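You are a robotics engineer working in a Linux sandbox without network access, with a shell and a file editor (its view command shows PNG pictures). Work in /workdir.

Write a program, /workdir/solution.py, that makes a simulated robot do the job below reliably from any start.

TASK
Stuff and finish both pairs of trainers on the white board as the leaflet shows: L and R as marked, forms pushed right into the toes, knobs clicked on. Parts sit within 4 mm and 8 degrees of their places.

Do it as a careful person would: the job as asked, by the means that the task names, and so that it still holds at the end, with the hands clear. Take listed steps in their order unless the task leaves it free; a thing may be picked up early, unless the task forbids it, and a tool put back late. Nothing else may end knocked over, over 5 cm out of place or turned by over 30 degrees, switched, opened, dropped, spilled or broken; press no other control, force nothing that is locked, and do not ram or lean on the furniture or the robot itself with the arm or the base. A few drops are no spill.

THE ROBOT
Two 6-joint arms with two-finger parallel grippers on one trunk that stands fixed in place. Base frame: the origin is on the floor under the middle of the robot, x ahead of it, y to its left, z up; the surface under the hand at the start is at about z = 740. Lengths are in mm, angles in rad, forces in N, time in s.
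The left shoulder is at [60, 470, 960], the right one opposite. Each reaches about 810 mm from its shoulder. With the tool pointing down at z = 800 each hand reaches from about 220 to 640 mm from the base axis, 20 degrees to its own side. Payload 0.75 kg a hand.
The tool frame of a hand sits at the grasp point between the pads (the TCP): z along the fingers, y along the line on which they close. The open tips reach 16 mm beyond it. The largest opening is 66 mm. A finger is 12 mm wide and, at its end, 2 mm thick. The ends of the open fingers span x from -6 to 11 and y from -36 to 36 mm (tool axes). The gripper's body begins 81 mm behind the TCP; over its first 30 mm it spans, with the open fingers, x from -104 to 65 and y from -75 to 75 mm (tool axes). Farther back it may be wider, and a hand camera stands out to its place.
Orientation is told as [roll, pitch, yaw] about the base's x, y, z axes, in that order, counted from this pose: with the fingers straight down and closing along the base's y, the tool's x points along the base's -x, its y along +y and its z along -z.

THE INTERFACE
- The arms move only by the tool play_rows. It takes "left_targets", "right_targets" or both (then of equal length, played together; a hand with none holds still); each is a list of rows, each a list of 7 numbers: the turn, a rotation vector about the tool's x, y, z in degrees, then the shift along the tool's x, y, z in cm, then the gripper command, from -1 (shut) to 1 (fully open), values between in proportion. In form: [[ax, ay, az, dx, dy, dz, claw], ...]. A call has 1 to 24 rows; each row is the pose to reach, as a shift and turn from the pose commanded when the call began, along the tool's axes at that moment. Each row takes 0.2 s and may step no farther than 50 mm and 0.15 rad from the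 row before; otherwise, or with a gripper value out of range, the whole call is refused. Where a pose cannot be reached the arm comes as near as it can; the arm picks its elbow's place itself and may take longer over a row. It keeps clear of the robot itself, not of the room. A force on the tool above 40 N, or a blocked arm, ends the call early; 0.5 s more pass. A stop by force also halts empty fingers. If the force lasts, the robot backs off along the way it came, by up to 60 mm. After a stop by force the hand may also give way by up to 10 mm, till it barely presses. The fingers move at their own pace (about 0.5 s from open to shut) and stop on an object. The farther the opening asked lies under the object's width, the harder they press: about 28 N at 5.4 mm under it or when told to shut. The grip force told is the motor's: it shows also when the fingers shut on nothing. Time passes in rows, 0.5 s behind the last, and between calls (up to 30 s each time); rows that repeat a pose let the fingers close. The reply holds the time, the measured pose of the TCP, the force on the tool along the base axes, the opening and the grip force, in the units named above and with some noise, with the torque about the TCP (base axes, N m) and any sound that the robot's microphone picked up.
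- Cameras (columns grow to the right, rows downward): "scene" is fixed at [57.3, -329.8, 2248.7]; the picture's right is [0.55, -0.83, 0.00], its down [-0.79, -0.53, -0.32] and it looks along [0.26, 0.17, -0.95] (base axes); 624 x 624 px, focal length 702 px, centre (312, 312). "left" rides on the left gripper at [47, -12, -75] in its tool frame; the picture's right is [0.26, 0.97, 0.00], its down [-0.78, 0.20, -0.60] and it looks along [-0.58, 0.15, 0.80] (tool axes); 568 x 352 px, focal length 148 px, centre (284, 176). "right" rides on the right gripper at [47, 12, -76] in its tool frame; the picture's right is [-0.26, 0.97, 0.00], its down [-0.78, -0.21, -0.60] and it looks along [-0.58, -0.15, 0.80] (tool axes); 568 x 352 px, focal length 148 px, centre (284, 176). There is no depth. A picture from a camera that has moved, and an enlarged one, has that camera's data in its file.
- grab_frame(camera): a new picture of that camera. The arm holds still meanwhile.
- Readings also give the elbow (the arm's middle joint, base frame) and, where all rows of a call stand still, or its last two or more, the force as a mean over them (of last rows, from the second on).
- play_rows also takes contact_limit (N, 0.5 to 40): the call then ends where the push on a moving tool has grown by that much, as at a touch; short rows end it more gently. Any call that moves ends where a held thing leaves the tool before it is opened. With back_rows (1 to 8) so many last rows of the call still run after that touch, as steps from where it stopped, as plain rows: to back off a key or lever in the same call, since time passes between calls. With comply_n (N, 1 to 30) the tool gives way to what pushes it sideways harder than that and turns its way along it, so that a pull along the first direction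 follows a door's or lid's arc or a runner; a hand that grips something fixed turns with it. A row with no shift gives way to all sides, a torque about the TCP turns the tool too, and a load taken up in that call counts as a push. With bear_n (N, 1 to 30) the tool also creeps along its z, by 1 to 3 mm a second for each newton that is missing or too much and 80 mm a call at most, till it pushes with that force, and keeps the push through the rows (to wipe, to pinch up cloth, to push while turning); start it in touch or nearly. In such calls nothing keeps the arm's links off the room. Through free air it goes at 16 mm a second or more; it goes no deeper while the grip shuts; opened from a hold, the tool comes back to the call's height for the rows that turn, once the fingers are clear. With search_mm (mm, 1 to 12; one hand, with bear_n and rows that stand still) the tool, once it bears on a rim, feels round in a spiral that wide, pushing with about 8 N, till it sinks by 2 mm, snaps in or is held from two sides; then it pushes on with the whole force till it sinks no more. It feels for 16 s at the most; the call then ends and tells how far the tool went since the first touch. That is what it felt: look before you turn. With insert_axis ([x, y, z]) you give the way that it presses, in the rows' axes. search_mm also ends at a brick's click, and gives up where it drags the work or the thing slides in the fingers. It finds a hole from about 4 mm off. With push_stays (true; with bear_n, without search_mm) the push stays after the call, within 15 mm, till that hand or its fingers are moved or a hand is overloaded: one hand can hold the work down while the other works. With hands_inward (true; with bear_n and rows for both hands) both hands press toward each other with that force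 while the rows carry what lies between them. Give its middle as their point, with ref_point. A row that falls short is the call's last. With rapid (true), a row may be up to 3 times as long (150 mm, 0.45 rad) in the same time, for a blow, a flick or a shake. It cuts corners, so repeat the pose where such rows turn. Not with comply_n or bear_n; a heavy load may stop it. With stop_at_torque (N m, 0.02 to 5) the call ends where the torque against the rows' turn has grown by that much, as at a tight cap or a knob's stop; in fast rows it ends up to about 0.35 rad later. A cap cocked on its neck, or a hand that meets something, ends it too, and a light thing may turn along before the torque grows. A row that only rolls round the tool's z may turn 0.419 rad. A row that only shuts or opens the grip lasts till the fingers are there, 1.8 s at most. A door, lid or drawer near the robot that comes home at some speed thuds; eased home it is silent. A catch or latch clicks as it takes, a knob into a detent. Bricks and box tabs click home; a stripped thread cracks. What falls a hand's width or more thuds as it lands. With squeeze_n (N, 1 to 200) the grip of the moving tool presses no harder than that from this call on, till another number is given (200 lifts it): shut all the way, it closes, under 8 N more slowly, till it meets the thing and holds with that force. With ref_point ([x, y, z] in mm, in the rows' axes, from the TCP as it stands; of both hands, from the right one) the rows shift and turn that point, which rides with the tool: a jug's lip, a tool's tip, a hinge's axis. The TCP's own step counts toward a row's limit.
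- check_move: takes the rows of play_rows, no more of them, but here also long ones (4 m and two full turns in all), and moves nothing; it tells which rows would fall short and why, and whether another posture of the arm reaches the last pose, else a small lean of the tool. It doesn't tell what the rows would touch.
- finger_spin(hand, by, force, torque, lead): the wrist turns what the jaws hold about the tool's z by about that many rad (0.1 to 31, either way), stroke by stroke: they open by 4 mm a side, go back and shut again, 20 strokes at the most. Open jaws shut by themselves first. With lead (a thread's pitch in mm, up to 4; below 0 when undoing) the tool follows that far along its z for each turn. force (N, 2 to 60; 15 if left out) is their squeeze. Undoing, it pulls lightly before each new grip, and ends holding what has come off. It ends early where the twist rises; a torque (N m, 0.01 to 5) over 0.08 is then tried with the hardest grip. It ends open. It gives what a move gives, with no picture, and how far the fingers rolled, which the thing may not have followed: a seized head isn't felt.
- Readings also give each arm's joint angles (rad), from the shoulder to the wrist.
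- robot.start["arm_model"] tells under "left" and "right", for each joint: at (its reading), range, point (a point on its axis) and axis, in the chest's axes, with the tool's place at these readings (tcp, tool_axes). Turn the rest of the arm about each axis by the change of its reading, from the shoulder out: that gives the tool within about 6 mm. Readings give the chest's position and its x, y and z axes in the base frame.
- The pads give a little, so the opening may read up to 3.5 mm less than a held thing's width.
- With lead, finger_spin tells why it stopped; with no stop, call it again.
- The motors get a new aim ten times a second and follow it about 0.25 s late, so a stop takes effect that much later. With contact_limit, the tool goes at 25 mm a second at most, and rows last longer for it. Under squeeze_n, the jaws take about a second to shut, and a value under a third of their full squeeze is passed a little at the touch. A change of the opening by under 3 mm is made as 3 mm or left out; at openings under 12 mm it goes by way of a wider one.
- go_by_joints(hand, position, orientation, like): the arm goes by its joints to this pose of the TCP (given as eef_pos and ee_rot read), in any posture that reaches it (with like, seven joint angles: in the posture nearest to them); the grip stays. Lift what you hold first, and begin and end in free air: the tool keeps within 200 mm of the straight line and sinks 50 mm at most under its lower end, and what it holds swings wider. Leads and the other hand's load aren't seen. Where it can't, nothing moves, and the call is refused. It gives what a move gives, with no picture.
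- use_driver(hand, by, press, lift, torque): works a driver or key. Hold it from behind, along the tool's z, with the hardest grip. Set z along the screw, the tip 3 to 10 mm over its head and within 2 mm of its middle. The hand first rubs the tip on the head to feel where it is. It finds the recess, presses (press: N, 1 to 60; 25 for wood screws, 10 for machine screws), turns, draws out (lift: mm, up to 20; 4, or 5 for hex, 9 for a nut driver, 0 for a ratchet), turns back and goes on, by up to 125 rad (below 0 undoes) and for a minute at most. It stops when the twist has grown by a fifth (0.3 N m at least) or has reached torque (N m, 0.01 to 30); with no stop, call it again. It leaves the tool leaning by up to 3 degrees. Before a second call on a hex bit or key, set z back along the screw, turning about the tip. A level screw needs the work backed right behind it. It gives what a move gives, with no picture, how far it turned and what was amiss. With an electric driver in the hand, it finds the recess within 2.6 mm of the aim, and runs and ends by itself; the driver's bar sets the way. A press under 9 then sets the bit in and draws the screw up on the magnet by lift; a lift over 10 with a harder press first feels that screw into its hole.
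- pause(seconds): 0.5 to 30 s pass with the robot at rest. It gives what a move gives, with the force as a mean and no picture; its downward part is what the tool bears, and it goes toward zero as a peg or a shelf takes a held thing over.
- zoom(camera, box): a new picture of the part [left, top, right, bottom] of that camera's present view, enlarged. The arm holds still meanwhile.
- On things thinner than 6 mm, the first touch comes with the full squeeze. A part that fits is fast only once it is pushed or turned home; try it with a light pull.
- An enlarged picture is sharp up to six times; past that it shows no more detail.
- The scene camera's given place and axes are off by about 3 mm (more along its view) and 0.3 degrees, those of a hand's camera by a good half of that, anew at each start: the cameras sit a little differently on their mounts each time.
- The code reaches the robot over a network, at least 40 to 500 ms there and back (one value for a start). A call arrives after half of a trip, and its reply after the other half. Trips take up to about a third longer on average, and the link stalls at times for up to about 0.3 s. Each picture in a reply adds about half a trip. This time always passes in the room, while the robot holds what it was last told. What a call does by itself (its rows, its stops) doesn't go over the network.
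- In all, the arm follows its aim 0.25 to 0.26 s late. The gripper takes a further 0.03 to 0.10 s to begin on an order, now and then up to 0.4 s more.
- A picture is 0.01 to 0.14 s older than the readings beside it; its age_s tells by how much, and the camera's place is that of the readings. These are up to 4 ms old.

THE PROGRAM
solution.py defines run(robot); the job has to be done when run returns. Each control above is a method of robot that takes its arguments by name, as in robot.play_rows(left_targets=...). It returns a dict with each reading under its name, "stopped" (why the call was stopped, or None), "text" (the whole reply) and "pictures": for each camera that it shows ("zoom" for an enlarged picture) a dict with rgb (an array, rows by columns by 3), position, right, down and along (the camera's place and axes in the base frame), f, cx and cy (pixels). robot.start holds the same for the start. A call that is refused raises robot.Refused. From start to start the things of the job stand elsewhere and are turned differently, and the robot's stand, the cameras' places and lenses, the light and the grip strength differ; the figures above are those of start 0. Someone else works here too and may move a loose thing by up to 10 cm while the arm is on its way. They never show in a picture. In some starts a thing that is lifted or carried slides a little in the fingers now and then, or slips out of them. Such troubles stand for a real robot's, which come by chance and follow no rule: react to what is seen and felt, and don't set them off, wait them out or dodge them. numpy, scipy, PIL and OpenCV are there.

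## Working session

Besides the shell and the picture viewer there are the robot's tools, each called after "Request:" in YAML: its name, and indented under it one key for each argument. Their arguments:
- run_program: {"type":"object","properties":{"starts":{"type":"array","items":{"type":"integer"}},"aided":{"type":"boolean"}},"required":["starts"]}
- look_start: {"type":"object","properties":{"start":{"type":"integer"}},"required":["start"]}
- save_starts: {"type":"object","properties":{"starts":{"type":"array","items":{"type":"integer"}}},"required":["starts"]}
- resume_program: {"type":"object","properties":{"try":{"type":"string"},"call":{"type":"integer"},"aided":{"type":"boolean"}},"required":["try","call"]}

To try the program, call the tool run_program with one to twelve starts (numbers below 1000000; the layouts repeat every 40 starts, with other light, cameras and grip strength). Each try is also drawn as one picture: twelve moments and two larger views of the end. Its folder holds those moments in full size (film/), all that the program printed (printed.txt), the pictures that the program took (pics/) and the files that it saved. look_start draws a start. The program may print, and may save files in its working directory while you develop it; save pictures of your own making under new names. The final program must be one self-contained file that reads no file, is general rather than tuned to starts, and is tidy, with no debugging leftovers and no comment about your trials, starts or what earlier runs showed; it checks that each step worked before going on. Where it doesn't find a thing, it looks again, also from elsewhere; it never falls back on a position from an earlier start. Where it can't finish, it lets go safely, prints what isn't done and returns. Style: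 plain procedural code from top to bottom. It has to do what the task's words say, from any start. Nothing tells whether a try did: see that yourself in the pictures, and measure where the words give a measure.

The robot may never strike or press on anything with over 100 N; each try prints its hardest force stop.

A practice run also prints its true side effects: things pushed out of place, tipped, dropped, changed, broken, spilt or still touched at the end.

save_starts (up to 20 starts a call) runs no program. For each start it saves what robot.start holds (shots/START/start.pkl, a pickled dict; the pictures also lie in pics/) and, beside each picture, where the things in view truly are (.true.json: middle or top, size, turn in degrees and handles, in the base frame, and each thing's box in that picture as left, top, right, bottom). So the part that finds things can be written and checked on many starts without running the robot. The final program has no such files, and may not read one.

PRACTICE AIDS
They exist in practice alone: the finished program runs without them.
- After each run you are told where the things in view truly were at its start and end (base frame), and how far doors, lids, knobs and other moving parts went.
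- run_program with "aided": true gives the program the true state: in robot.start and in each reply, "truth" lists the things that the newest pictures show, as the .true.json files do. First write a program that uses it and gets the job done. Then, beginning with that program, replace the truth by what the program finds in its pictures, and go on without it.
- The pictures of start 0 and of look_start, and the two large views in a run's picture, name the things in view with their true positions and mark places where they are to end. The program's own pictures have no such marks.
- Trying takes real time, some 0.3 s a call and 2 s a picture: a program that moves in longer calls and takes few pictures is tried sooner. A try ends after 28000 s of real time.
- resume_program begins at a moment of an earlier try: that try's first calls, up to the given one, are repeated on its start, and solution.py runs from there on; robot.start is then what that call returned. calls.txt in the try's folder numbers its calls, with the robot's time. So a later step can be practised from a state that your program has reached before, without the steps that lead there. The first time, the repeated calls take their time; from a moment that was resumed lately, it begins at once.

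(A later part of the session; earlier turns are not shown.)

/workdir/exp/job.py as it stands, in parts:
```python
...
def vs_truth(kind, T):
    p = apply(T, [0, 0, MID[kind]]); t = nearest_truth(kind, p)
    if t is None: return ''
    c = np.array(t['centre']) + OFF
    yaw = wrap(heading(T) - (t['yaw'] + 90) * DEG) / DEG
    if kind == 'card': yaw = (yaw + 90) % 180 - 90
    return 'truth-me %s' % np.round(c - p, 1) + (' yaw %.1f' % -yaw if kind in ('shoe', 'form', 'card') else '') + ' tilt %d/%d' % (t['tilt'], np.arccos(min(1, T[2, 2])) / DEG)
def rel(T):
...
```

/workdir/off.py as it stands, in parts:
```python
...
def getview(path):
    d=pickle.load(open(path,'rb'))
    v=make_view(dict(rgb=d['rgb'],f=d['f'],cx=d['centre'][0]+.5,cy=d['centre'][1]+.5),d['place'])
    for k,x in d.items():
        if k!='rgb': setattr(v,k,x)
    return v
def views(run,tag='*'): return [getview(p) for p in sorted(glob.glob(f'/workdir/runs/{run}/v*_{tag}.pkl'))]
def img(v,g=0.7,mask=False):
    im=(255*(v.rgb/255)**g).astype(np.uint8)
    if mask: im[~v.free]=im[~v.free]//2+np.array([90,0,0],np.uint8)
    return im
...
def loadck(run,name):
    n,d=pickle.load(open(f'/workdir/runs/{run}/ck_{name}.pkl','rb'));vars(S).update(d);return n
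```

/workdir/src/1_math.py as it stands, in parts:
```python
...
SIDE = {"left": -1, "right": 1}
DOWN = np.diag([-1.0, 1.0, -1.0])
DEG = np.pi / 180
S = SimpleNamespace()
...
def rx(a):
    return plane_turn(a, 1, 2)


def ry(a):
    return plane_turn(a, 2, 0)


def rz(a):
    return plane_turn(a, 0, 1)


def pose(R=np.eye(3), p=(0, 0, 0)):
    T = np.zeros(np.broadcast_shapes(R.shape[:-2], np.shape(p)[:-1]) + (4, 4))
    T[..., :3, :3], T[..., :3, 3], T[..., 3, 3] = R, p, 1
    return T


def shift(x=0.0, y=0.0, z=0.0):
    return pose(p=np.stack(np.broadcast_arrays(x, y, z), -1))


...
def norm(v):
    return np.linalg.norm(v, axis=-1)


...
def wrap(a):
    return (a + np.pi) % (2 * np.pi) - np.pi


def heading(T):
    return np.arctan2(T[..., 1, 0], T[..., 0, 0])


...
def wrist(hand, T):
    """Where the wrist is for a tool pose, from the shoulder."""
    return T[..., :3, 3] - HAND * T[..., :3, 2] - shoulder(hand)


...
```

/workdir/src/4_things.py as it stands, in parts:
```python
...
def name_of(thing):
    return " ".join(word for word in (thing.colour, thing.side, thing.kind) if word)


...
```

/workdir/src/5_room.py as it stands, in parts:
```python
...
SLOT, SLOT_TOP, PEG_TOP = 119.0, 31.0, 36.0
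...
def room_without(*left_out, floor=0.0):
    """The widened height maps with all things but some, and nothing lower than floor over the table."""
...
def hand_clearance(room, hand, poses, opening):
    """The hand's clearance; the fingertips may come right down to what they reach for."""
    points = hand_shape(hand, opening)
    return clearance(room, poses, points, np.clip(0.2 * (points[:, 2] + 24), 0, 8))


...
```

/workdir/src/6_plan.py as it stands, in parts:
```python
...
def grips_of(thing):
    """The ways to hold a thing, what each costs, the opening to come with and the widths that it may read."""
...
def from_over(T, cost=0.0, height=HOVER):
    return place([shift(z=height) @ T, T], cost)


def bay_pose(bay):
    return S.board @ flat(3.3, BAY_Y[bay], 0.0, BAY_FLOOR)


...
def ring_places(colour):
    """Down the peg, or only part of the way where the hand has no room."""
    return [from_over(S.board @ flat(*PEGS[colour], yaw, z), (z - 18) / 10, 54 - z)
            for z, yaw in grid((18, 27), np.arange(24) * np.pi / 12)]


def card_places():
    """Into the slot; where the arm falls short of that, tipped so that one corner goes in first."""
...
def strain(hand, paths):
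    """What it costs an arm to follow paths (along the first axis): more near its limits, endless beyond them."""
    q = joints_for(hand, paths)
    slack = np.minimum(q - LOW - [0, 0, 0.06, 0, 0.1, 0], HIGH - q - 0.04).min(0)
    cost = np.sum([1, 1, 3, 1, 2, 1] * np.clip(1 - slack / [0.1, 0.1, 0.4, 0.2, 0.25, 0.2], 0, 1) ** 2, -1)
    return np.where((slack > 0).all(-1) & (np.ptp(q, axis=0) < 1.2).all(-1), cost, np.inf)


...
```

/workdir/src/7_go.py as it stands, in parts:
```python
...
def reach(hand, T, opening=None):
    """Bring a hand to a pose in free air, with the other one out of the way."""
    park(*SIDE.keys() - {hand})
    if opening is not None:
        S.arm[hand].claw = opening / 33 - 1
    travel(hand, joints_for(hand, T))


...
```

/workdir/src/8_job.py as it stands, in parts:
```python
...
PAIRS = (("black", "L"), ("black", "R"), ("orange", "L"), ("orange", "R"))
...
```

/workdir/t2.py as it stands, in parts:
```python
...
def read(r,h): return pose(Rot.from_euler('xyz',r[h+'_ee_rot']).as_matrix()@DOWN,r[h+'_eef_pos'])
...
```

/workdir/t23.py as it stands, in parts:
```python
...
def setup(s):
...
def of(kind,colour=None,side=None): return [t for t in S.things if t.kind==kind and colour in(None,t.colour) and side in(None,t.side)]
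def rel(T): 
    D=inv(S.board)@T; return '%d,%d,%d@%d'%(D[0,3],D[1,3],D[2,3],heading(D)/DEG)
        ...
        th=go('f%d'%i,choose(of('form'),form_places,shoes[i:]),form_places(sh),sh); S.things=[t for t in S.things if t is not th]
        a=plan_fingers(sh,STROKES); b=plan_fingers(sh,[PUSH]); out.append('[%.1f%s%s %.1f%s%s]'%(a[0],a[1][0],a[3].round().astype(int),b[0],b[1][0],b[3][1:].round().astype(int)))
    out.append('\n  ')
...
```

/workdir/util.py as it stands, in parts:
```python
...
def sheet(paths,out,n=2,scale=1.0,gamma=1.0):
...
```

```bash
cd /workdir && cat off.py last.py; grep -v CHECKPOINT runs/052_start5/log.txt | sed 's/truth-me/t-m/; s/  */ /g; s/\. /./g' | grep -B6 -A8 "left the tool" | cut -c1-170;  grep -v CHECKPOINT runs/052_start11/log.txt | sed 's/truth-me/t-m/; s/  */ /g; s/\. /./g' | grep -B3 -A8 "left the tool" | cut -c1-170; ls runs/052_start5 | grep -E "v04[01]"; ls runs/052_start11 | grep -E "v05[67]"
```

```text
"offline helper: loads the real code"
import pickle,glob,json,sys
import util
for f in sorted(glob.glob('/workdir/src/*.py')): exec(compile(open(f).read(),f,'exec'))
np.set_printoptions(precision=2,suppress=True,linewidth=200)
def getview(path):
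    d=pickle.load(open(path,'rb'))
    v=make_view(dict(rgb=d['rgb'],f=d['f'],cx=d['centre'][0]+.5,cy=d['centre'][1]+.5),d['place'])
    for k,x in d.items():
        if k!='rgb': setattr(v,k,x)
    return v
def views(run,tag='*'): return [getview(p) for p in sorted(glob.glob(f'/workdir/runs/{run}/v*_{tag}.pkl'))]
def img(v,g=0.7,mask=False):
    im=(255*(v.rgb/255)**g).astype(np.uint8)
    if mask: im[~v.free]=im[~v.free]//2+np.array([90,0,0],np.uint8)
    return im
def draw(im,v,P,col=(255,255,0),r=0,k=1):
    uv,d=pixels(v,np.asarray(P)[...,:3].reshape(-1,3))
    for (a,b),z in zip(uv,d):
        if z>5 and abs(a)<3000 and abs(b)<3000: cv2.circle(im,(int(round((a+.5)*k-.5)),int(round((b+.5)*k-.5))),r,col,-1)
    return im
def show(T):
    return '(%.1f %.1f %.1f | %s)' % (*T[:3, 3], np.round(Rotation.from_matrix(T[:3, :3]).as_euler('xyz', degrees=True), 1))
def true_pose(t):
    return flat(*t['centre'][:2], (t['yaw'] + 90) * DEG, t['foot_top_z'][0])
def loadck(run,name):
    n,d=pickle.load(open(f'/workdir/runs/{run}/ck_{name}.pkl','rb'));vars(S).update(d);return n
"python3 last.py [tagglob] [cols] [scale] [run]: sheet of kept views of the newest run + its log"
exec(open('/workdir/off.py').read())
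a=sys.argv[1:]+[None]*4
run=a[3] or sorted(glob.glob('/workdir/runs/*'))[-1].split('/')[-1]
print(run);print(open(f'/workdir/runs/{run}/log.txt').read()[-5000:])
V=views(run,a[0] or '*');ims=[]
for v in V:
    im=img(v,.6)
    if im.shape[0]>400: im=cv2.resize(im,(568,568),interpolation=cv2.INTER_AREA)[108:460]
    ims.append(cv2.putText(im.copy(),f'{v.call} {v.tag}',(4,16),0,.55,(255,255,0),1))
if ims: util.sheet(ims,'/workdir/w/a.png',int(a[1] or 3),float(a[2] or .8))
[87] leg black L shoe cost 3.0 [('l', 3, '(3.3 150.0 8.0 @0.0)')]
[89] sight black L shoe True 116/146 (2.2 150.8 8.0 @0.7) moved [-1.1 0.8] t-m [ 0.2 -2.0.] yaw 0.1 tilt 0/0
[89] STEP 2 pass_ahead () cpu 7
[89] STEP 3 seat_shoe (1,) cpu 7
[89] leg black R shoe cost 3.1 [('l', 4, '(3.3 50.0 8.0 @0.0)')]
[91] sight black R shoe True 116/130 (16.6 472.2 -0.0 @-70.2) moved [-1.1 -0.5] t-m [ 3.-1.4 0.] yaw 0.0 tilt 0/0
[100] Trouble: the left arm was stopped: stopped in row 4 (left hand): the held thing left the tool; the commanded pose is now the measured one
[100] RECOVER
[114] lookout [ 369.51 -196.61 740.] True
[117] lookout [508.06 193.91 740.] True
[120] lookout [ 510.48 -456.09 740.] True
[122] lookout [ 510.-326.09 740.] True
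[124] lookout [ 370.48 -456.61 740.] True
[127] lookout [367.57 323.38 740.] True
[129] lookout [367.09 453.38 740.] True
[105] STEP 4 seat_shoe (2,) cpu 8
[105] leg orange L shoe cost 5.2 [('l', 90, '(3.3 -50.0 8.0 @0.0)')]
[107] sight orange L shoe True 95/109 (13.9 252.2 0.0 @-175.8) moved [-0.2 -0.1] t-m [ 1.1 -0.8 -0.] yaw -0.4 tilt 0/0
[113] Trouble: the left arm was stopped: stopped in row 5 (left hand): the held thing left the tool; the commanded pose is now the measured one
[113] RECOVER
[124] survey True (-437.6 42.0 -740.0 @-0.2) off [ 0.78 -5.93 0.]
[124] leg orange L shoe cost 5.1 [('l', 90, '(3.3 -50.0 8.0 @0.0)')]
[126] sight orange L shoe True 92/108 (9.4 253.5 -0.0 @-175.7) moved [-0.3 -0.1] t-m [ 1.5 -0.1 0.] yaw -0.6 tilt 0/0
[135] held width 18.5 q [ 0.96 0.98 0.71 -0.15 0.86 -2.91] t-m [ 0.9 -1.8 -3.1] yaw -1.2 tilt 4/0
[141] let go dp [0.3 0.3 0.3] dr [-0.1 -0.0.] 18.4
[143] leg orange L shoe cost 3.0 [('r', 3, '(3.3 -50.0 8.0 @0.0)')]
[147] sight orange L shoe True 115/146 (3.2 -48.0 8.0 @-1.8) moved [-0.1 2.] t-m [-0.4 -0.5 -0.] yaw -0.4 tilt 0/0
v0400_sight_shoe.pkl
v0403_sight_form.pkl
v0415_held.pkl
v0564_sight_knob.pkl
v0573_table.pkl
v0577_sight_knob.pkl
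```

```bash
cd /workdir && cat > sh.py <<'EOF'
"python3 sh.py cols scale RUN/vNNNN ... : sheet of kept views"
exec(open('/workdir/off.py').read())
ims=[]
for a in sys.argv[3:]:
  for p in sorted(glob.glob(f'/workdir/runs/{a}*.pkl')):
    v=getview(p); im=img(v,.6,mask='-m' in a)
    if im.shape[0]>400: im=cv2.resize(im,(568,568),interpolation=cv2.INTER_AREA)[108:460]
    ims.append(cv2.putText(im.copy(),p.split('/')[-2][4:]+' '+p.split('/')[-1][1:-4],(4,16),0,.55,(255,255,0),1))
util.sheet(ims,'/workdir/w/a.png',int(sys.argv[1]),float(sys.argv[2]))
EOF
python3 sh.py 3 0.8 052_start5/v0403 052_start5/v0415 052_start11/v0564 $(ls runs/052_start8/v*held* | sed -n '5p;7p;9p' | sed 's/runs.//; s/_held.pkl//')
```

```text
(no output)
```

View /workdir/w/a.png

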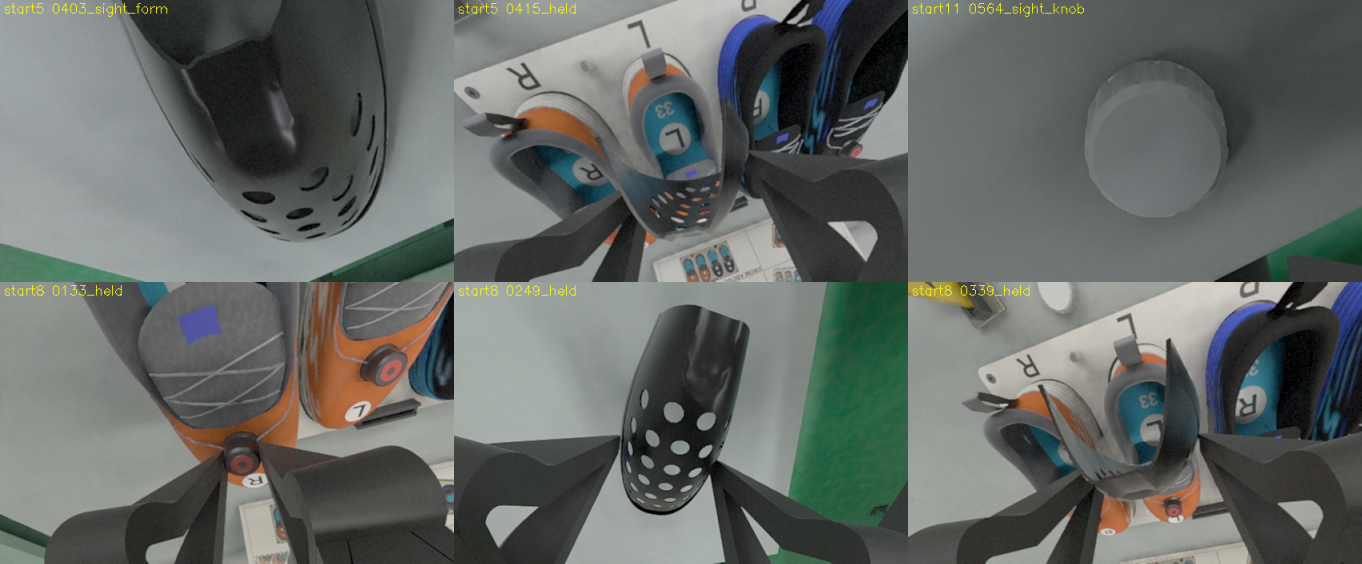

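```bash
cd /workdir && grep -v CHECKPOINT runs/052_start5/log.txt | sed 's/truth-me/t-m/; s/  */ /g; s/\. /./g' | awk '/\[114\]/{f=1} /STEP 4/{f=0} f' | cut -c1-150 | grep -v lookout; grep -c lookout runs/052_start*/log.txt; sed -n '92,101p' runs/052_start5/calls.txt | cut -c1-100; sed -n '107,114p' runs/052_start11/calls.txt | cut -c1-100; sed -i 's/a\[3\].round/a[3].round/' t23.py; OMP_NUM_THREADS=1 timeout 550 python3 t23.py 2 3 5 6 10 12 -v > /tmp/o1 2>&1 & OMP_NUM_THREADS=1 timeout 550 python3 t23.py 13 14 15 16 17 18 -v > /tmp/o2 2>&1; wait; cat /tmp/o1 /tmp/o2 | sed 's/  */ /g' | grep -v "^ | k0" | cut -c1-420
```

```text
[172] survey True (-538.8 -62.0 -740.0 @-0.2) off [ 1.37 -2.17 0.]
[172] leg black R shoe cost 3.1 [('l', 4, '(3.3 50.0 8.0 @0.0)')]
[174] sight black R shoe True 114/134 (56.5 428.3 0.0 @-57.1) moved [-0.6 -0.2] t-m [ 3.-1.7 -0.] yaw -0.1 tilt 0/0
[183] held width 18.7 q [ 0.67 0.85 0.87 -0.25 1.09 0.79] t-m [ 0.3 -1.-0.] yaw -0.5 tilt 1/0
[188] let go dp [-0.1 -0.3 -0.2] dr [ 0.2 0.4 -0.3] 18.7
[190] leg black R shoe cost 3.1 [('l', 4, '(3.3 50.0 8.0 @0.0)')]
[192] sight black R shoe True 107/129 (1.8 50.3 8.0 @-0.2) moved [-1.5 0.3] t-m [ 0.2 -0.5 0.] yaw 0.0 tilt 0/0
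runs/052_start0/log.txt:0
runs/052_start11/log.txt:0
runs/052_start4/log.txt:0
runs/052_start5/log.txt:27
runs/052_start8/log.txt:0
runs/052_start9/log.txt:0
92 174.5 s play_rows
93 175.7 s play_rows
94 177.0 s play_rows
95 178.2 s play_rows
96 179.8 s play_rows
97 181.5 s play_rows
98 183.3 s play_rows
99 185.0 s play_rows
100 186.8 s play_rows
101 188.4 s play_rows
107 217.6 s zoom
108 219.8 s play_rows
109 221.2 s play_rows
110 222.9 s play_rows
111 224.2 s play_rows
112 225.9 s play_rows
113 228.1 s play_rows
114 229.8 s play_rows
2 [487. 68.] 15s s0:6.8 r3(-35,-150,16@90)>l154 | s1:3.0 l3 | s2:3.1 l214 | s3:3.0 r33 | 
 | f0:3.0 l0 g0 | [0.0l[0 0 0] 0.1l[0 0]] | f1:3.0 l0 g0 | [0.0l[0 0 0] 0.0l[0 0]] | f2:5.7 r2 g4 | [0.0l[0 0 0] 0.2l[ 0 -7]] | f3:3.0 r0 g0 | [0.0r[0 0 0] 0.0r[0 0]] | 
3 [587. -30.] 13s s0:8.5 r218(-35,50,16@90)>l197 | s1:7.0 l174(120,450,0@90)>l218 | s2:12.9 l98(3,-50,8@180)>r134(-45,-300,0@-149)>r26 | s3:3.7 r55 | 
 | f0:4.6 l2 g1 | [0.0l[0 0 0] 0.0l[0 0]] | f1:7.7 l4 g5 | [7.2l[ 0 -18 21] 6.8l[-18 -14]] | f2:5.4 r4 g2 | [0.6r[0 6 0] 0.0r[0 0]] | f3:3.3 r0 g0 | [0.0r[0 0 0] 0.9r[ 0 -14]] | 
5 [537. 66.] 15s s0:7.3 r4(-35,-150,16@59)>l176 | s1:3.1 l4 | s2:3.3 l216 | s3:3.1 r24 | 
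 | f0:3.0 l0 g0 | [0.0l[0 0 0] 0.1l[0 0]] | f1:4.0 l0 g0 | [0.0l[0 0 0] 0.0l[0 0]] | f2:7.1 r4 g6 | [1.1l[ 0 -12 -7] 0.7l[-6 -7]] | f3:3.5 r2 g0 | [0.0r[0 0 0] 0.9r[ 0 -14]] | 
6 [587. 15.] 15s s0:8.7 r65(-35,-50,16@-90)>l29 | s1:3.5 l217 | s2:13.3 l13(10,300,0@180)>l159(-35,-150,16@90)>r19 | s3:3.2 r15 | 
 | f0:3.5 l2 g0 | [0.0l[0 0 0] 0.0l[0 0]] | f1:6.2 l4 g3 | [1.4l[ 0 -12 -7] 0.6l[-6 -7]] | f2:7.1 r4 g6 | [5.4r[ 0 18 -21] 2.6r[12 14]] | f3:3.9 r2 g0 | [0.0r[0 0 0] 0.9r[ 0 -14]] | 
10 [487. 119.] 16s s0:6.5 r204(3,-150,8@180)>l74 | s1:3.0 l3 | s2:3.1 l4 | s3:3.1 r24 | 
 | f0:3.0 l0 g0 | [0.0l[0 0 0] 0.3l[0 7]] | f1:4.0 l1 g0 | [0.0l[0 0 0] 0.0l[0 0]] | f2:6.3 r0(-185,-300,0@-59)>l0 g0 | [0.0l[0 0 0] 0.0l[0 0]] | f3:4.8 r0 g2 | [0.0r[0 0 0] 0.9r[ 0 -14]] | 
12 [587. 65.] 16s s0:7.7 r105(-35,-50,16@-90)>l27 | s1:6.3 l63(10,450,0@150)>l225 | s2:4.5 l228 | s3:6.4 r83(65,-450,0@-90)>r26 | 
 | f0:4.4 l0 g0 | [0.0l[0 0 0] 0.0l[0 0]] | f1:4.3 l4 g0 | [0.0l[0 0 0] 0.0l[0 0]] | f2:FAIL | [infl[ 0 -24 -21] infl[-24 -21]] | f3:5.3 r4 g2 | [0.4r[0 6 0] 0.9r[ 0 14]] | 
13 [537. 115.] 18s s0:7.1 r5(-35,-150,16@59)>l175 | s1:3.0 l233 | s2:3.2 l205 | s3:3.3 r26 | 
 | f0:3.0 l0 g0 | [0.0l[0 0 0] 0.2l[0 7]] | f1:9.7 r0(-203,50,0@90)>l0 g0 | [0.0l[0 0 0] 0.0l[0 0]] | f2:7.3 l1 g1 | [0.0l[0 0 0] 0.0l[0 0]] | f3:5.3 r4 g2 | [0.3r[0 6 0] 0.7r[ 0 -7]] | 
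14 [587. 23.] 16s s0:8.6 r46(-35,-50,16@-59)>l9 | s1:3.5 l226 | s2:12.0 l96(3,-50,8@180)>r145(-45,-350,0@-149)>r38 | s3:3.2 r15 | 
 | f0:3.5 l2 g0 | [0.0l[0 0 0] 0.0l[0 0]] | f1:6.6 l4 g1 | [1.2l[ 0 -12 -7] 0.3l[ 0 -7]] | f2:7.3 r4 g6 | [5.9r[ 0 18 -21] 3.5r[12 14]] | f3:4.3 r4 g0 | [0.0r[0 0 0] 0.2r[ 0 -7]] | 
15 [537. 69.] 16s s0:7.2 r4(-35,-150,16@59)>l176 | s1:3.1 l194 | s2:5.5 l236 | s3:3.5 r7 | 
 | f0:3.0 l0 g0 | [0.0l[0 0 0] 0.1l[0 0]] | f1:6.2 l6(-167,250,0@29)>l0 g0 | [0.0l[0 0 0] 0.0l[0 0]] | f2:7.1 r4 g6 | [1.1l[ 0 -12 -7] 0.5l[ 0 -7]] | f3:3.6 r2 g0 | [0.0r[0 0 0] 0.2r[ 0 -7]] | 
16 [587. 12.] 15s s0:9.1 r8(0,-50,16@59)>l199 | s1:3.6 l237 | s2:13.4 l13(10,300,0@180)>l159(-35,-150,16@90)>r18 | s3:3.4 r6 | 
 | f0:3.5 l2 g0 | [0.0l[0 0 0] 0.0l[0 0]] | f1:6.3 l4 g3 | [1.7l[ 0 -12 -7] 0.7l[-6 -7]] | f2:7.1 r4 g6 | [5.2r[ 0 18 -7] 2.4r[12 14]] | f3:3.8 r2 g0 | [0.0r[0 0 0] 0.9r[6 7]] | 
17 [537. 66.] 15s s0:7.2 r64(-35,-50,16@-59)>l15 | s1:3.1 l4 | s2:3.4 l216 | s3:3.1 r24 | 
 | f0:3.0 l0 g0 | [0.0l[0 0 0] 0.1l[0 0]] | f1:3.0 l0 g0 | [0.0l[0 0 0] 0.0l[0 0]] | f2:10.3 r6(-167,-250,0@150)>r4 g6 | [1.1l[ 0 -12 -7] 0.6l[-6 -7]] | f3:3.5 r2 g0 | [0.0r[0 0 0] 1.4r[ -6 -14]] | 
18 [587. -42.] 15s s0:8.4 r238(-35,50,16@59)>l207 | s1:7.8 l3(10,450,0@0)>l218 | s2:FAIL | s3:3.1 r44 | 
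 | f0:7.6 l6(-185,450,0@-120)>l4 g0 | [0.1l[0 0 0] 0.0l[0 0]] | f1:9.9 l4 g5 | [infl[ 0 -24 -21] infl[-24 -21]] | f2:5.3 r4 g2 | [0.3r[0 6 0] 0.0r[0 0]] | f3:3.0 r0 g0 | [0.0r[0 0 0] 2.0r[ 0 -21]] | 
```

```bash
cd /workdir
for s in 0 4 5 8 9 11; do echo -n "$s: "; grep -E " leg | held " runs/052_start$s/log.txt | sed 's/  */ /g; s/\. /./g' | awk '/ leg /{k=$3; if ($3=="black"||$3=="orange") k=substr($4,1,4)} /held width/{sub(/.*truth-me/,""); gsub(/tilt|yaw/,""); printf "%s%s |", k, $0}'; echo; done; for s in 0 4 8 9; do grep -A14 "STEP 32" runs/052_start$s/log.txt | sed 's/truth-me/t-m/; s/  */ /g; s/\. /./g' | grep -v END | cut -c1-150; done
```

```text
0: L [0.7 0.2 0.4]  -0.1  0/0 |L [ 0.9 -1.3 -1.8]  -0.1  1/0 |R [ 1.1.-1.2]  -0.1  2/0 |L [ 0.8 0.6 -1.3]  1.1  2/0 |R [-0.-1.1 0.2]  0.7  0/0 |form [-0.3 -0.6 0.8]  -1.7  45/45 |form [-0.9 0.1 2.3]  -0.6  44/44 |form [ 0.4 -0.-0.4]  -0.1  45/44 |form [ 0.8 -0.1 -0.3]  0.4  45/45 |knob [-0.9 -0.1 0.2]  1/0 |knob [-0.4 1.1 -1.2]  0/0 |knob [-0.8 -0.5 -0.5]  0/0 |knob [-1.3 -0.1 0.]  0/0 |ring [-0.8 0.4 0.1]  0/0 |ring [-0.6 -0.3 0.1]  0/0 |card [-1.2 -0.6 -1.]  0.1  1/0 |
4: L [ 0.4 -0.6 -0.2]  0.0  0/0 |L [ 1.-0.-2.3]  0.0  1/0 |R [ 0.4 0.4 -0.9]  -1.2  0/0 |L [ 0.4 -0.9 -0.]  -0.8  1/0 |R [-0.2 -0.5 0.8]  -0.0  0/0 |form [-0.3 -0.7 -0.5]  -0.5  45/45 |form [-0.-0.1 -1.4]  -0.4  45/45 |form [-0.4 -1.1 0.5]  1.2  45/45 |form [-0.2 -0.6 0.4]  -0.4  45/44 |knob [-0.4 -1.3 -1.]  0/0 |knob [-0.9 -0.5 -0.7]  1/0 |knob [-1.-1.4 -0.5]  0/0 |knob [-0.8 -2.5 -0.1]  0/0 |ring [-1.4 -0.8 -0.8]  0/0 |ring [-1.3 -0.5 -1.4]  0/0 |card [-2.-0.5 -0.1]  -0.2  9/6 |
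5: L [ 0.5 0.2 -0.1]  -0.5  1/0 |L [ 0.9 -2.0.6]  -0.2  1/0 |R [ 0.3 -1.-0.]  -0.5  1/0 |L [ 0.5 -1.7 -2.3]  -0.1  2/0 |R [-0.7 -1.4 0.2]  -0.5  0/0 |form [-4.-1.3 3.4]  -3.0  51/45 |form [-1.7 -4.2.5]  -1.2  46/45 |form [ 0.7 -1.5 0.7]  -14.1  46/46 |
8: L [ 0.2 0.6 -0.4]  -0.0  1/0 |L [ 0.3 0.1 -0.4]  0.7  1/0 |R [ 0.4 1.2 -0.4]  -1.1  1/0 |L [ 0.1 -0.9 -0.9]  -0.7  0/0 |R [-0.4 0.4 0.5]  -0.7  0/0 |form [0.3 0.0.1]  -1.0  45/44 |form [-0.6 -2.1 -0.1]  1.0  0/0 |form [ 0.7 -0.2 -0.8]  -0.1  46/45 |form [-1.6 -0.3 1.3]  1.0  45/44 |form [ 0.6 -0.2 -0.7]  0.7  45/44 |knob [ 0.3 0.3 -0.2]  0/0 |knob [-0.6 0.7 -2.1]  1/0 |knob [-1.5 -0.4 -0.4]  1/0 |knob [-0.6 -0.2 -0.3]  1/0 |ring [-1.1 0.4 0.2]  0/0 |ring [-1.6 0.9 -0.5]  0/0 |card [-2.2 -0.2 -0.2]  -0.5  1/0 |
9: L [ 0.3 -0.6 0.4]  -2.2  0/0 |R [ 1.0.6 -0.2]  -0.2  0/0 |R [-0.9 1.2 -1.2]  -0.3  1/0 |L [-0.7 -1.6 -0.1]  -1.8  1/0 |L [-1.9 1.1 -1.5]  0.8  3/0 |L [-0.4 -1.2 0.4]  0.9  0/0 |R [-1.1 0.5 0.4]  -0.9  0/0 |form [-0.3 -0.2 0.2]  -0.3  45/44 |form [-2.9 0.5 3.]  12.3  49/46 |form [ 0.3 -0.4 -1.6]  0.5  45/45 |form [ 1.4 -0.2 -0.4]  0.0  44/44 |knob [-0.5 0.5 -0.6]  0/0 |knob [-0.7 -1.2 -0.2]  1/0 |knob [-1.3 -0.8 0.6]  1/0 |knob [-1.7 0.3 0.4]  1/0 |ring [-1.-0.7 -1.2]  0/0 |ring [-1.1 0.1 -2.5]  1/0 |card [-0.8 -0.4 -0.2]  0.0  0/0 |
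11: L [-0.1 -0.-0.1]  0.7  1/0 |L [ 3.8 -0.5 -5.8]  -1.3  8/0 |R [ 1.4 -0.4 -0.7]  0.1  0/0 |L [ 0.9 -1.8 -3.1]  -1.2  4/0 |R [-0.3 -0.4 1.]  0.6  0/0 |form [ 1.7 -0.9 -0.6]  -0.7  45/44 |form [ 0.7 -0.9 -0.3]  -0.8  45/44 |form [-0.1 -0.9 -1.4]  0.5  45/45 |form [-1.5 -1.3 -1.3]  0.6  45/44 |knob [ 0.9 -1.1 -0.3]  1/0 |knob [-0.4 0.3 -1.6]  1/0 |
[672] STEP 32 slot_card () cpu 27
[672] leg card cost 3.1 [('r', 21, '(119.0 -0.0 19.0 @0.0)')]
[675] sight card True 37/40 (-180.9 -176.5 5.0 @83.4) moved [-0.0.8] t-m [-0.4 -0.4 -0.5] yaw -0.6 tilt 0/0
[685] held width 49.0 q [ 0.86 1.05 0.77 -0.87 0.88 1.34] t-m [-1.2 -0.6 -1.] yaw 0.1 tilt 1/0
[690] seek aside [0.0.] lag -2.3
[691] in width 49.0 q [ 0.85 1.08 0.78 -0.91 0.83 1.39] t-m [-0.5 -1.1 -0.2] yaw -0.1 tilt 0/0
[691] let go dp [ 0.6 -1.5 0.7] dr [-0.0.-0.] 49.0
[694] sight card True 34/43 (120.2 -1.0 16.0 @-3.6) moved [ 1.2 -1.] t-m [-1.1 -1.5 -0.5] yaw 3.5 tilt 0/0
[688] STEP 32 slot_card () cpu 28
[688] leg card cost 4.1 [('r', 58, '(119.0 0.3 28.0 @180.0)')]
[691] sight card True 38/41 (-174.7 -177.2 5.0 @-94.7) moved [0.4 2.2] t-m [-0.8 -1.3 -0.5] yaw -0.4 tilt 0/0
[699] held width 49.0 q [ 0.85 1.01 0.84 -0.81 0.58 1.31] t-m [-2.-0.5 -0.1] yaw -0.2 tilt 9/6
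[701] seek aside [0.0.] lag -2.4
[702] in width 49.0 q [ 0.85 1.05 0.84 -0.85 0.56 1.35] t-m [-1.-0.0.2] yaw -1.3 tilt 9/6
[702] let go dp [-11.-12.8.9] dr [ 0.2 10.2 -179.5] 49.0
[705] sight card True 30/42 (117.4 -0.8 16.0 @0.7) moved [-1.6 -0.8] t-m [-0.5 -1.3 0.5] yaw -0.8 tilt 4/0
[668] STEP 32 slot_card () cpu 30
[668] leg card cost 3.4 [('l', 22, '(119.0 0.0 19.0 @0.0)')]
[670] sight card True 24/43 (-187.7 -171.7 5.0 @-83.0) moved [-0.3 -2.] t-m [ 0.5 1.9 -0.5] yaw -0.0 tilt 0/0
[677] held width 49.4 q [ 0.86 1.02 0.84 -0.88 0.68 1.27] t-m [-2.2 -0.2 -0.2] yaw -0.5 tilt 1/0
[680] seek aside [0.0.] lag -2.5
[681] in width 49.4 q [ 0.86 1.06 0.84 -0.91 0.64 1.3 ] t-m [-1.4 -0.4 0.1] yaw 0.3 tilt 2/0
[681] let go dp [-0.6 0.2 0.5] dr [ 0.2 0.1 -0.4] 49.4
[684] sight card True 32/43 (117.6 0.5 16.0 @-0.0) moved [-1.4 0.5] t-m [-0.7 -0.6 0.5] yaw -0.1 tilt 3/0
[725] STEP 32 slot_card () cpu 30
[725] leg card cost 3.0 [('r', 14, '(119.0 0.0 19.0 @0.0)')]
[727] sight card True 39/42 (-189.6 -167.1 5.0 @-89.6) moved [-0.4 -0.3] t-m [ 0.2 0.-0.5] yaw -0.5 tilt 0/0
[736] held width 48.8 q [ 0.8 0.87 1.05 -0.81 0.74 1.16] t-m [-0.8 -0.4 -0.2] yaw 0.0 tilt 0/0
[741] seek aside [0.0.] lag -2.2
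[742] in width 48.8 q [ 0.8 0.91 1.06 -0.86 0.71 1.21] t-m [-1.2 0.2 -0.3] yaw 0.1 tilt 0/0
[742] let go dp [ 0.1 -1.3 0.8] dr [-0.3 0.1 -0.1] 48.8
[745] sight card True 29/43 (120.8 -1.5 16.0 @-3.1) moved [ 1.8 -1.5] t-m [-2.0.-0.5] yaw 3.0 tilt 0/0
```

```bash
cd /workdir && for s in 0 4 8 9; do grep -A7 "STEP 31" runs/052_start$s/log.txt | sed 's/truth-me/t-m/; s/  */ /g; s/\. /./g' | grep -E "leg|seek|let go" | cut -c1-150; done; cat > t41.py <<'EOF'
exec(open('/workdir/off.py').read())
for s in (0,4):
    loadck('052_start%d'%s,'30')
    for v in views('052_start%d'%s)[-14:]:
        ts=[t for t in (v.truth or []) if t['name']=='small orange trainer']
        print(s,v.call,v.tag,[(t['centre'],t['yaw'],t['tilt']) for t in ts if t['centre'][1]>S.board[1,3]-100])
EOF
python3 t41.py
```

```text
[651] leg orange ring cost 7.2 [('r', 80, '(-110.0 -100.0 18.0 @60.0)')]
[668] seek aside [0.0.] lag -1.4
[669] let go dp [-2.8 -4.8 0.6] dr [ 0.3 -0.2 60.] 25.8
[670] leg orange ring cost 7.2 [('r', 7, '(-110.0 -100.0 27.0 @-0.0)')]
[684] seek aside [0.0.] lag -0.2
[685] let go dp [ 1.0.9 10.8] dr [-0.-0.1 0.3] 25.8
[650] leg orange ring cost 6.9 [('l', 179, '(-110.0 -100.0 18.0 @90.0)')]
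[664] seek aside [0.0.] lag -0.6
[665] let go dp [-4.4 -3.8 1.4] dr [-0.4 0.3 90.1] 25.8
[703] leg orange ring cost 6.9 [('r', 189, '(-110.0 -100.0 18.0 @75.0)')]
[721] seek aside [0.0.] lag 0.1
[722] let go dp [-3.7 -2.5 2.1] dr [ 0.1 0.3 75.2] 24.8
0 629 sight_shoe [([490.0, -87.0, 795.0], -89.0, 0)]
0 633 sight_ring [([490.0, -87.0, 795.0], -89.0, 0)]
0 644 held [([490.0, -87.0, 795.0], -89.0, 0)]
0 648 in [([490.0, -87.0, 795.0], -89.0, 0)]
0 651 sight_ring [([490.0, -87.0, 795.0], -89.0, 0)]
0 656 sight_ring [([490.0, -87.0, 795.0], -89.0, 0)]
0 664 held [([490.0, -87.0, 795.0], -89.0, 0)]
0 669 in [([490.0, -87.0, 795.0], -89.0, 0)]
0 672 sight_ring [([490.0, -87.0, 795.0], -89.0, 0)]
0 675 sight_card [([493.0, -82.0, 798.0], -94.0, 4)]
0 685 held [([493.0, -82.0, 798.0], -94.0, 4)]
0 691 in [([493.0, -82.0, 798.0], -94.0, 4)]
0 694 sight_card [([493.0, -82.0, 798.0], -94.0, 4)]
0 697 end [([493.0, -82.0, 798.0], -94.0, 4)]
4 653 sight_shoe [([491.0, -35.0, 795.0], -89.0, 0)]
4 657 sight_ring [([491.0, -35.0, 795.0], -89.0, 0)]
4 664 held [([491.0, -35.0, 795.0], -89.0, 0)]
4 667 in [([491.0, -35.0, 795.0], -89.0, 0)]
4 670 sight_ring [([491.0, -35.0, 795.0], -89.0, 0)]
4 675 sight_ring [([491.0, -35.0, 795.0], -89.0, 0)]
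4 682 held [([491.0, -35.0, 795.0], -89.0, 0)]
4 685 in [([491.0, -35.0, 795.0], -89.0, 0)]
4 688 sight_ring [([491.0, -35.0, 795.0], -89.0, 0)]
4 691 sight_card [([494.0, -31.0, 798.0], -93.0, 4)]
4 699 held [([494.0, -31.0, 798.0], -93.0, 4)]
4 702 in [([494.0, -31.0, 798.0], -93.0, 4)]
4 705 sight_card [([494.0, -31.0, 798.0], -93.0, 4)]
4 708 end [([494.0, -31.0, 798.0], -93.0, 4)]
```

```bash
cd /workdir && cat > t42.py <<'EOF'
exec(open('/workdir/t23.py').read().split("if __name__")[0])
def finish(s):
    setup(s)
    for i,(c,d) in enumerate(PAIRS):
        sh=of('shoe',c,d)[0]; sh.pose=bay_pose(i); sh.knob=True
    S.things=[t for t in S.things if t.kind not in('form','knob')]
def why(thing,goals):
    g=grips_of(thing); room=room_without(thing)
    for hand in SIDE:
        def ok(spot):
            P=spot.path[:,None]@g.poses; c=strain(hand,P); k=np.isfinite(c)
            gap=np.full(len(c),-99.); gap[k]=hand_clearance(room,hand,P[1:,k],g.opening).min(0) if k.any() else 0
            return k,gap
        k,gap=ok(from_over(thing.pose)); pick=gap>2.4
        G=[ok(x) for x in goals]; kk=np.any([a for a,b in G],0); gg=np.max([b for a,b in G],0)
        print(' ',hand,'pick reach',k.sum(),'clear',pick.sum(),'best %.1f'%gap.max(),'| goal reach',kk.sum(),'clear',(gg>2.4).sum(),'best %.1f'%gg.max(),'| both',(pick&(gg>2.4)).sum())
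if __name__=='__main__':
  for s in (2,17):
    finish(s); r=of('ring','orange')[0]; print(s,rel(r.pose),[ (name_of(t),rel(t.pose)) for t in S.things if t.kind in('card','ring')]); why(r,ring_places('orange'))
  for s in (3,6,14,16,12,18):
    finish(s); S.things=[t for t in S.things if t.kind!='ring']; r=of('card')[0]; print(s,S.board[:2,3].round(),rel(r.pose)); why(r,card_places())
EOF
python3 t42.py
```

```text
2 -174,-384,0@-91 [('black ring', '-128,-334,0@52'), ('orange ring', '-174,-384,0@-91'), ('card', '-164,-86,5@104')]
  left pick reach 0 clear 0 best -99.0 | goal reach 240 clear 0 best 0.0 | both 0
  right pick reach 180 clear 171 best 15.0 | goal reach 240 clear 0 best 0.0 | both 0
17 -151,-85,0@-21 [('black ring', '-209,-77,0@-81'), ('orange ring', '-151,-85,0@-21'), ('card', '-186,-146,5@83')]
  left pick reach 113 clear 28 best 9.7 | goal reach 216 clear 0 best -4.1 | both 0
  right pick reach 138 clear 23 best 9.7 | goal reach 240 clear 0 best 0.0 | both 0
3 [587. -30.] -174,-164,5@85
  left pick reach 0 clear 0 best -99.0 | goal reach 0 clear 0 best -99.0 | both 0
  right pick reach 59 clear 50 best 20.0 | goal reach 0 clear 0 best -99.0 | both 0
6 [587.  15.] -186,-160,5@90
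  left pick reach 14 clear 14 best 20.0 | goal reach 0 clear 0 best -99.0 | both 0
  right pick reach 56 clear 55 best 20.0 | goal reach 0 clear 0 best -99.0 | both 0
14 [587.  23.] -169,-175,5@90
  left pick reach 11 clear 11 best 15.0 | goal reach 0 clear 0 best -99.0 | both 0
  right pick reach 56 clear 51 best 20.0 | goal reach 0 clear 0 best -99.0 | both 0
16 [587.  12.] -180,-126,5@73
  left pick reach 17 clear 15 best 20.0 | goal reach 0 clear 0 best -99.0 | both 0
  right pick reach 36 clear 34 best 20.0 | goal reach 0 clear 0 best -99.0 | both 0
12 [587.  65.] -173,-139,5@114
  left pick reach 28 clear 21 best 20.0 | goal reach 24 clear 24 best 13.9 | both 4
  right pick reach 50 clear 27 best 20.0 | goal reach 0 clear 0 best -99.0 | both 0
18 [587. -42.] -161,-144,5@87
  left pick reach 0 clear 0 best -99.0 | goal reach 0 clear 0 best -99.0 | both 0
  right pick reach 58 clear 38 best 10.0 | goal reach 6 clear 4 best 6.8 | both 2
```

```bash
cd /workdir
cat > t43.py <<'EOF'
exec(open('/workdir/t42.py').read().split("if __name__")[0])
def grip(lean,skew,roll=0): return pose(ry(-lean)@rx(skew)@rz(roll)@DOWN,(0,0,70))@shift(-2,0,25*abs(np.sin(skew))-12)
def goal(tip,back,yaw,depth=6):
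    corner=25*np.sign(tip)
    return S.board@shift(SLOT,-0.98*corner,SLOT_TOP-depth)@pose(rz(yaw)@rx(tip)@ry(-back))@shift(y=corner)
for s,hand,sg in ((16,'left',-1),(3,'right',1)):
    finish(s); S.things=[t for t in S.things if t.kind!='ring']; card=of('card')[0]; room=room_without(card); print(s,S.board[:2,3].round())
    for skew,tip,back,yaw in ((19,18,3,0),(19,24,3,0),(19,30,3,0),(24,18,3,0),(24,24,3,0),(28,18,3,0),(19,18,3,5),(19,18,10,0),(14,30,3,0),(14,24,3,5)):
        o=[]
        for lean in (45,50,55,60,65):
            T=goal(sg*tip*DEG,back*DEG,sg*yaw*DEG)@grip(lean*DEG,sg*skew*DEG)
            P=card.pose@pose(rz(np.pi*(abs(wrap(heading(card.pose)))>1.6)))@grip(lean*DEG,sg*skew*DEG)
            o.append('%5.1f/%4.1f/%4.0f'%(603.4-norm(wrist(hand,T)),hand_clearance(room,hand,T,55),603.4-norm(wrist(hand,shift(z=55)@P))))
        print(' skew',skew,'tip',tip,'back',back,'yaw',yaw,' '.join(o))
    print(' card heading',heading(card.pose)/DEG)
EOF
python3 t43.py
```

```text
Traceback (most recent call last):
  File "/workdir/t43.py", line 1, in <module>
    exec(open('/workdir/t42.py').read().split("if __name__")[0])
    ~~~~^^^^^^^^^^^^^^^^^^^^^^^^^^^^^^^^^^^^^^^^^^^^^^^^^^^^^^^^
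  File "<string>", line 1
    exec(open('/workdir/t23.py').read().split("
                                              ^
SyntaxError: unterminated string literal (detected at line 1)
```

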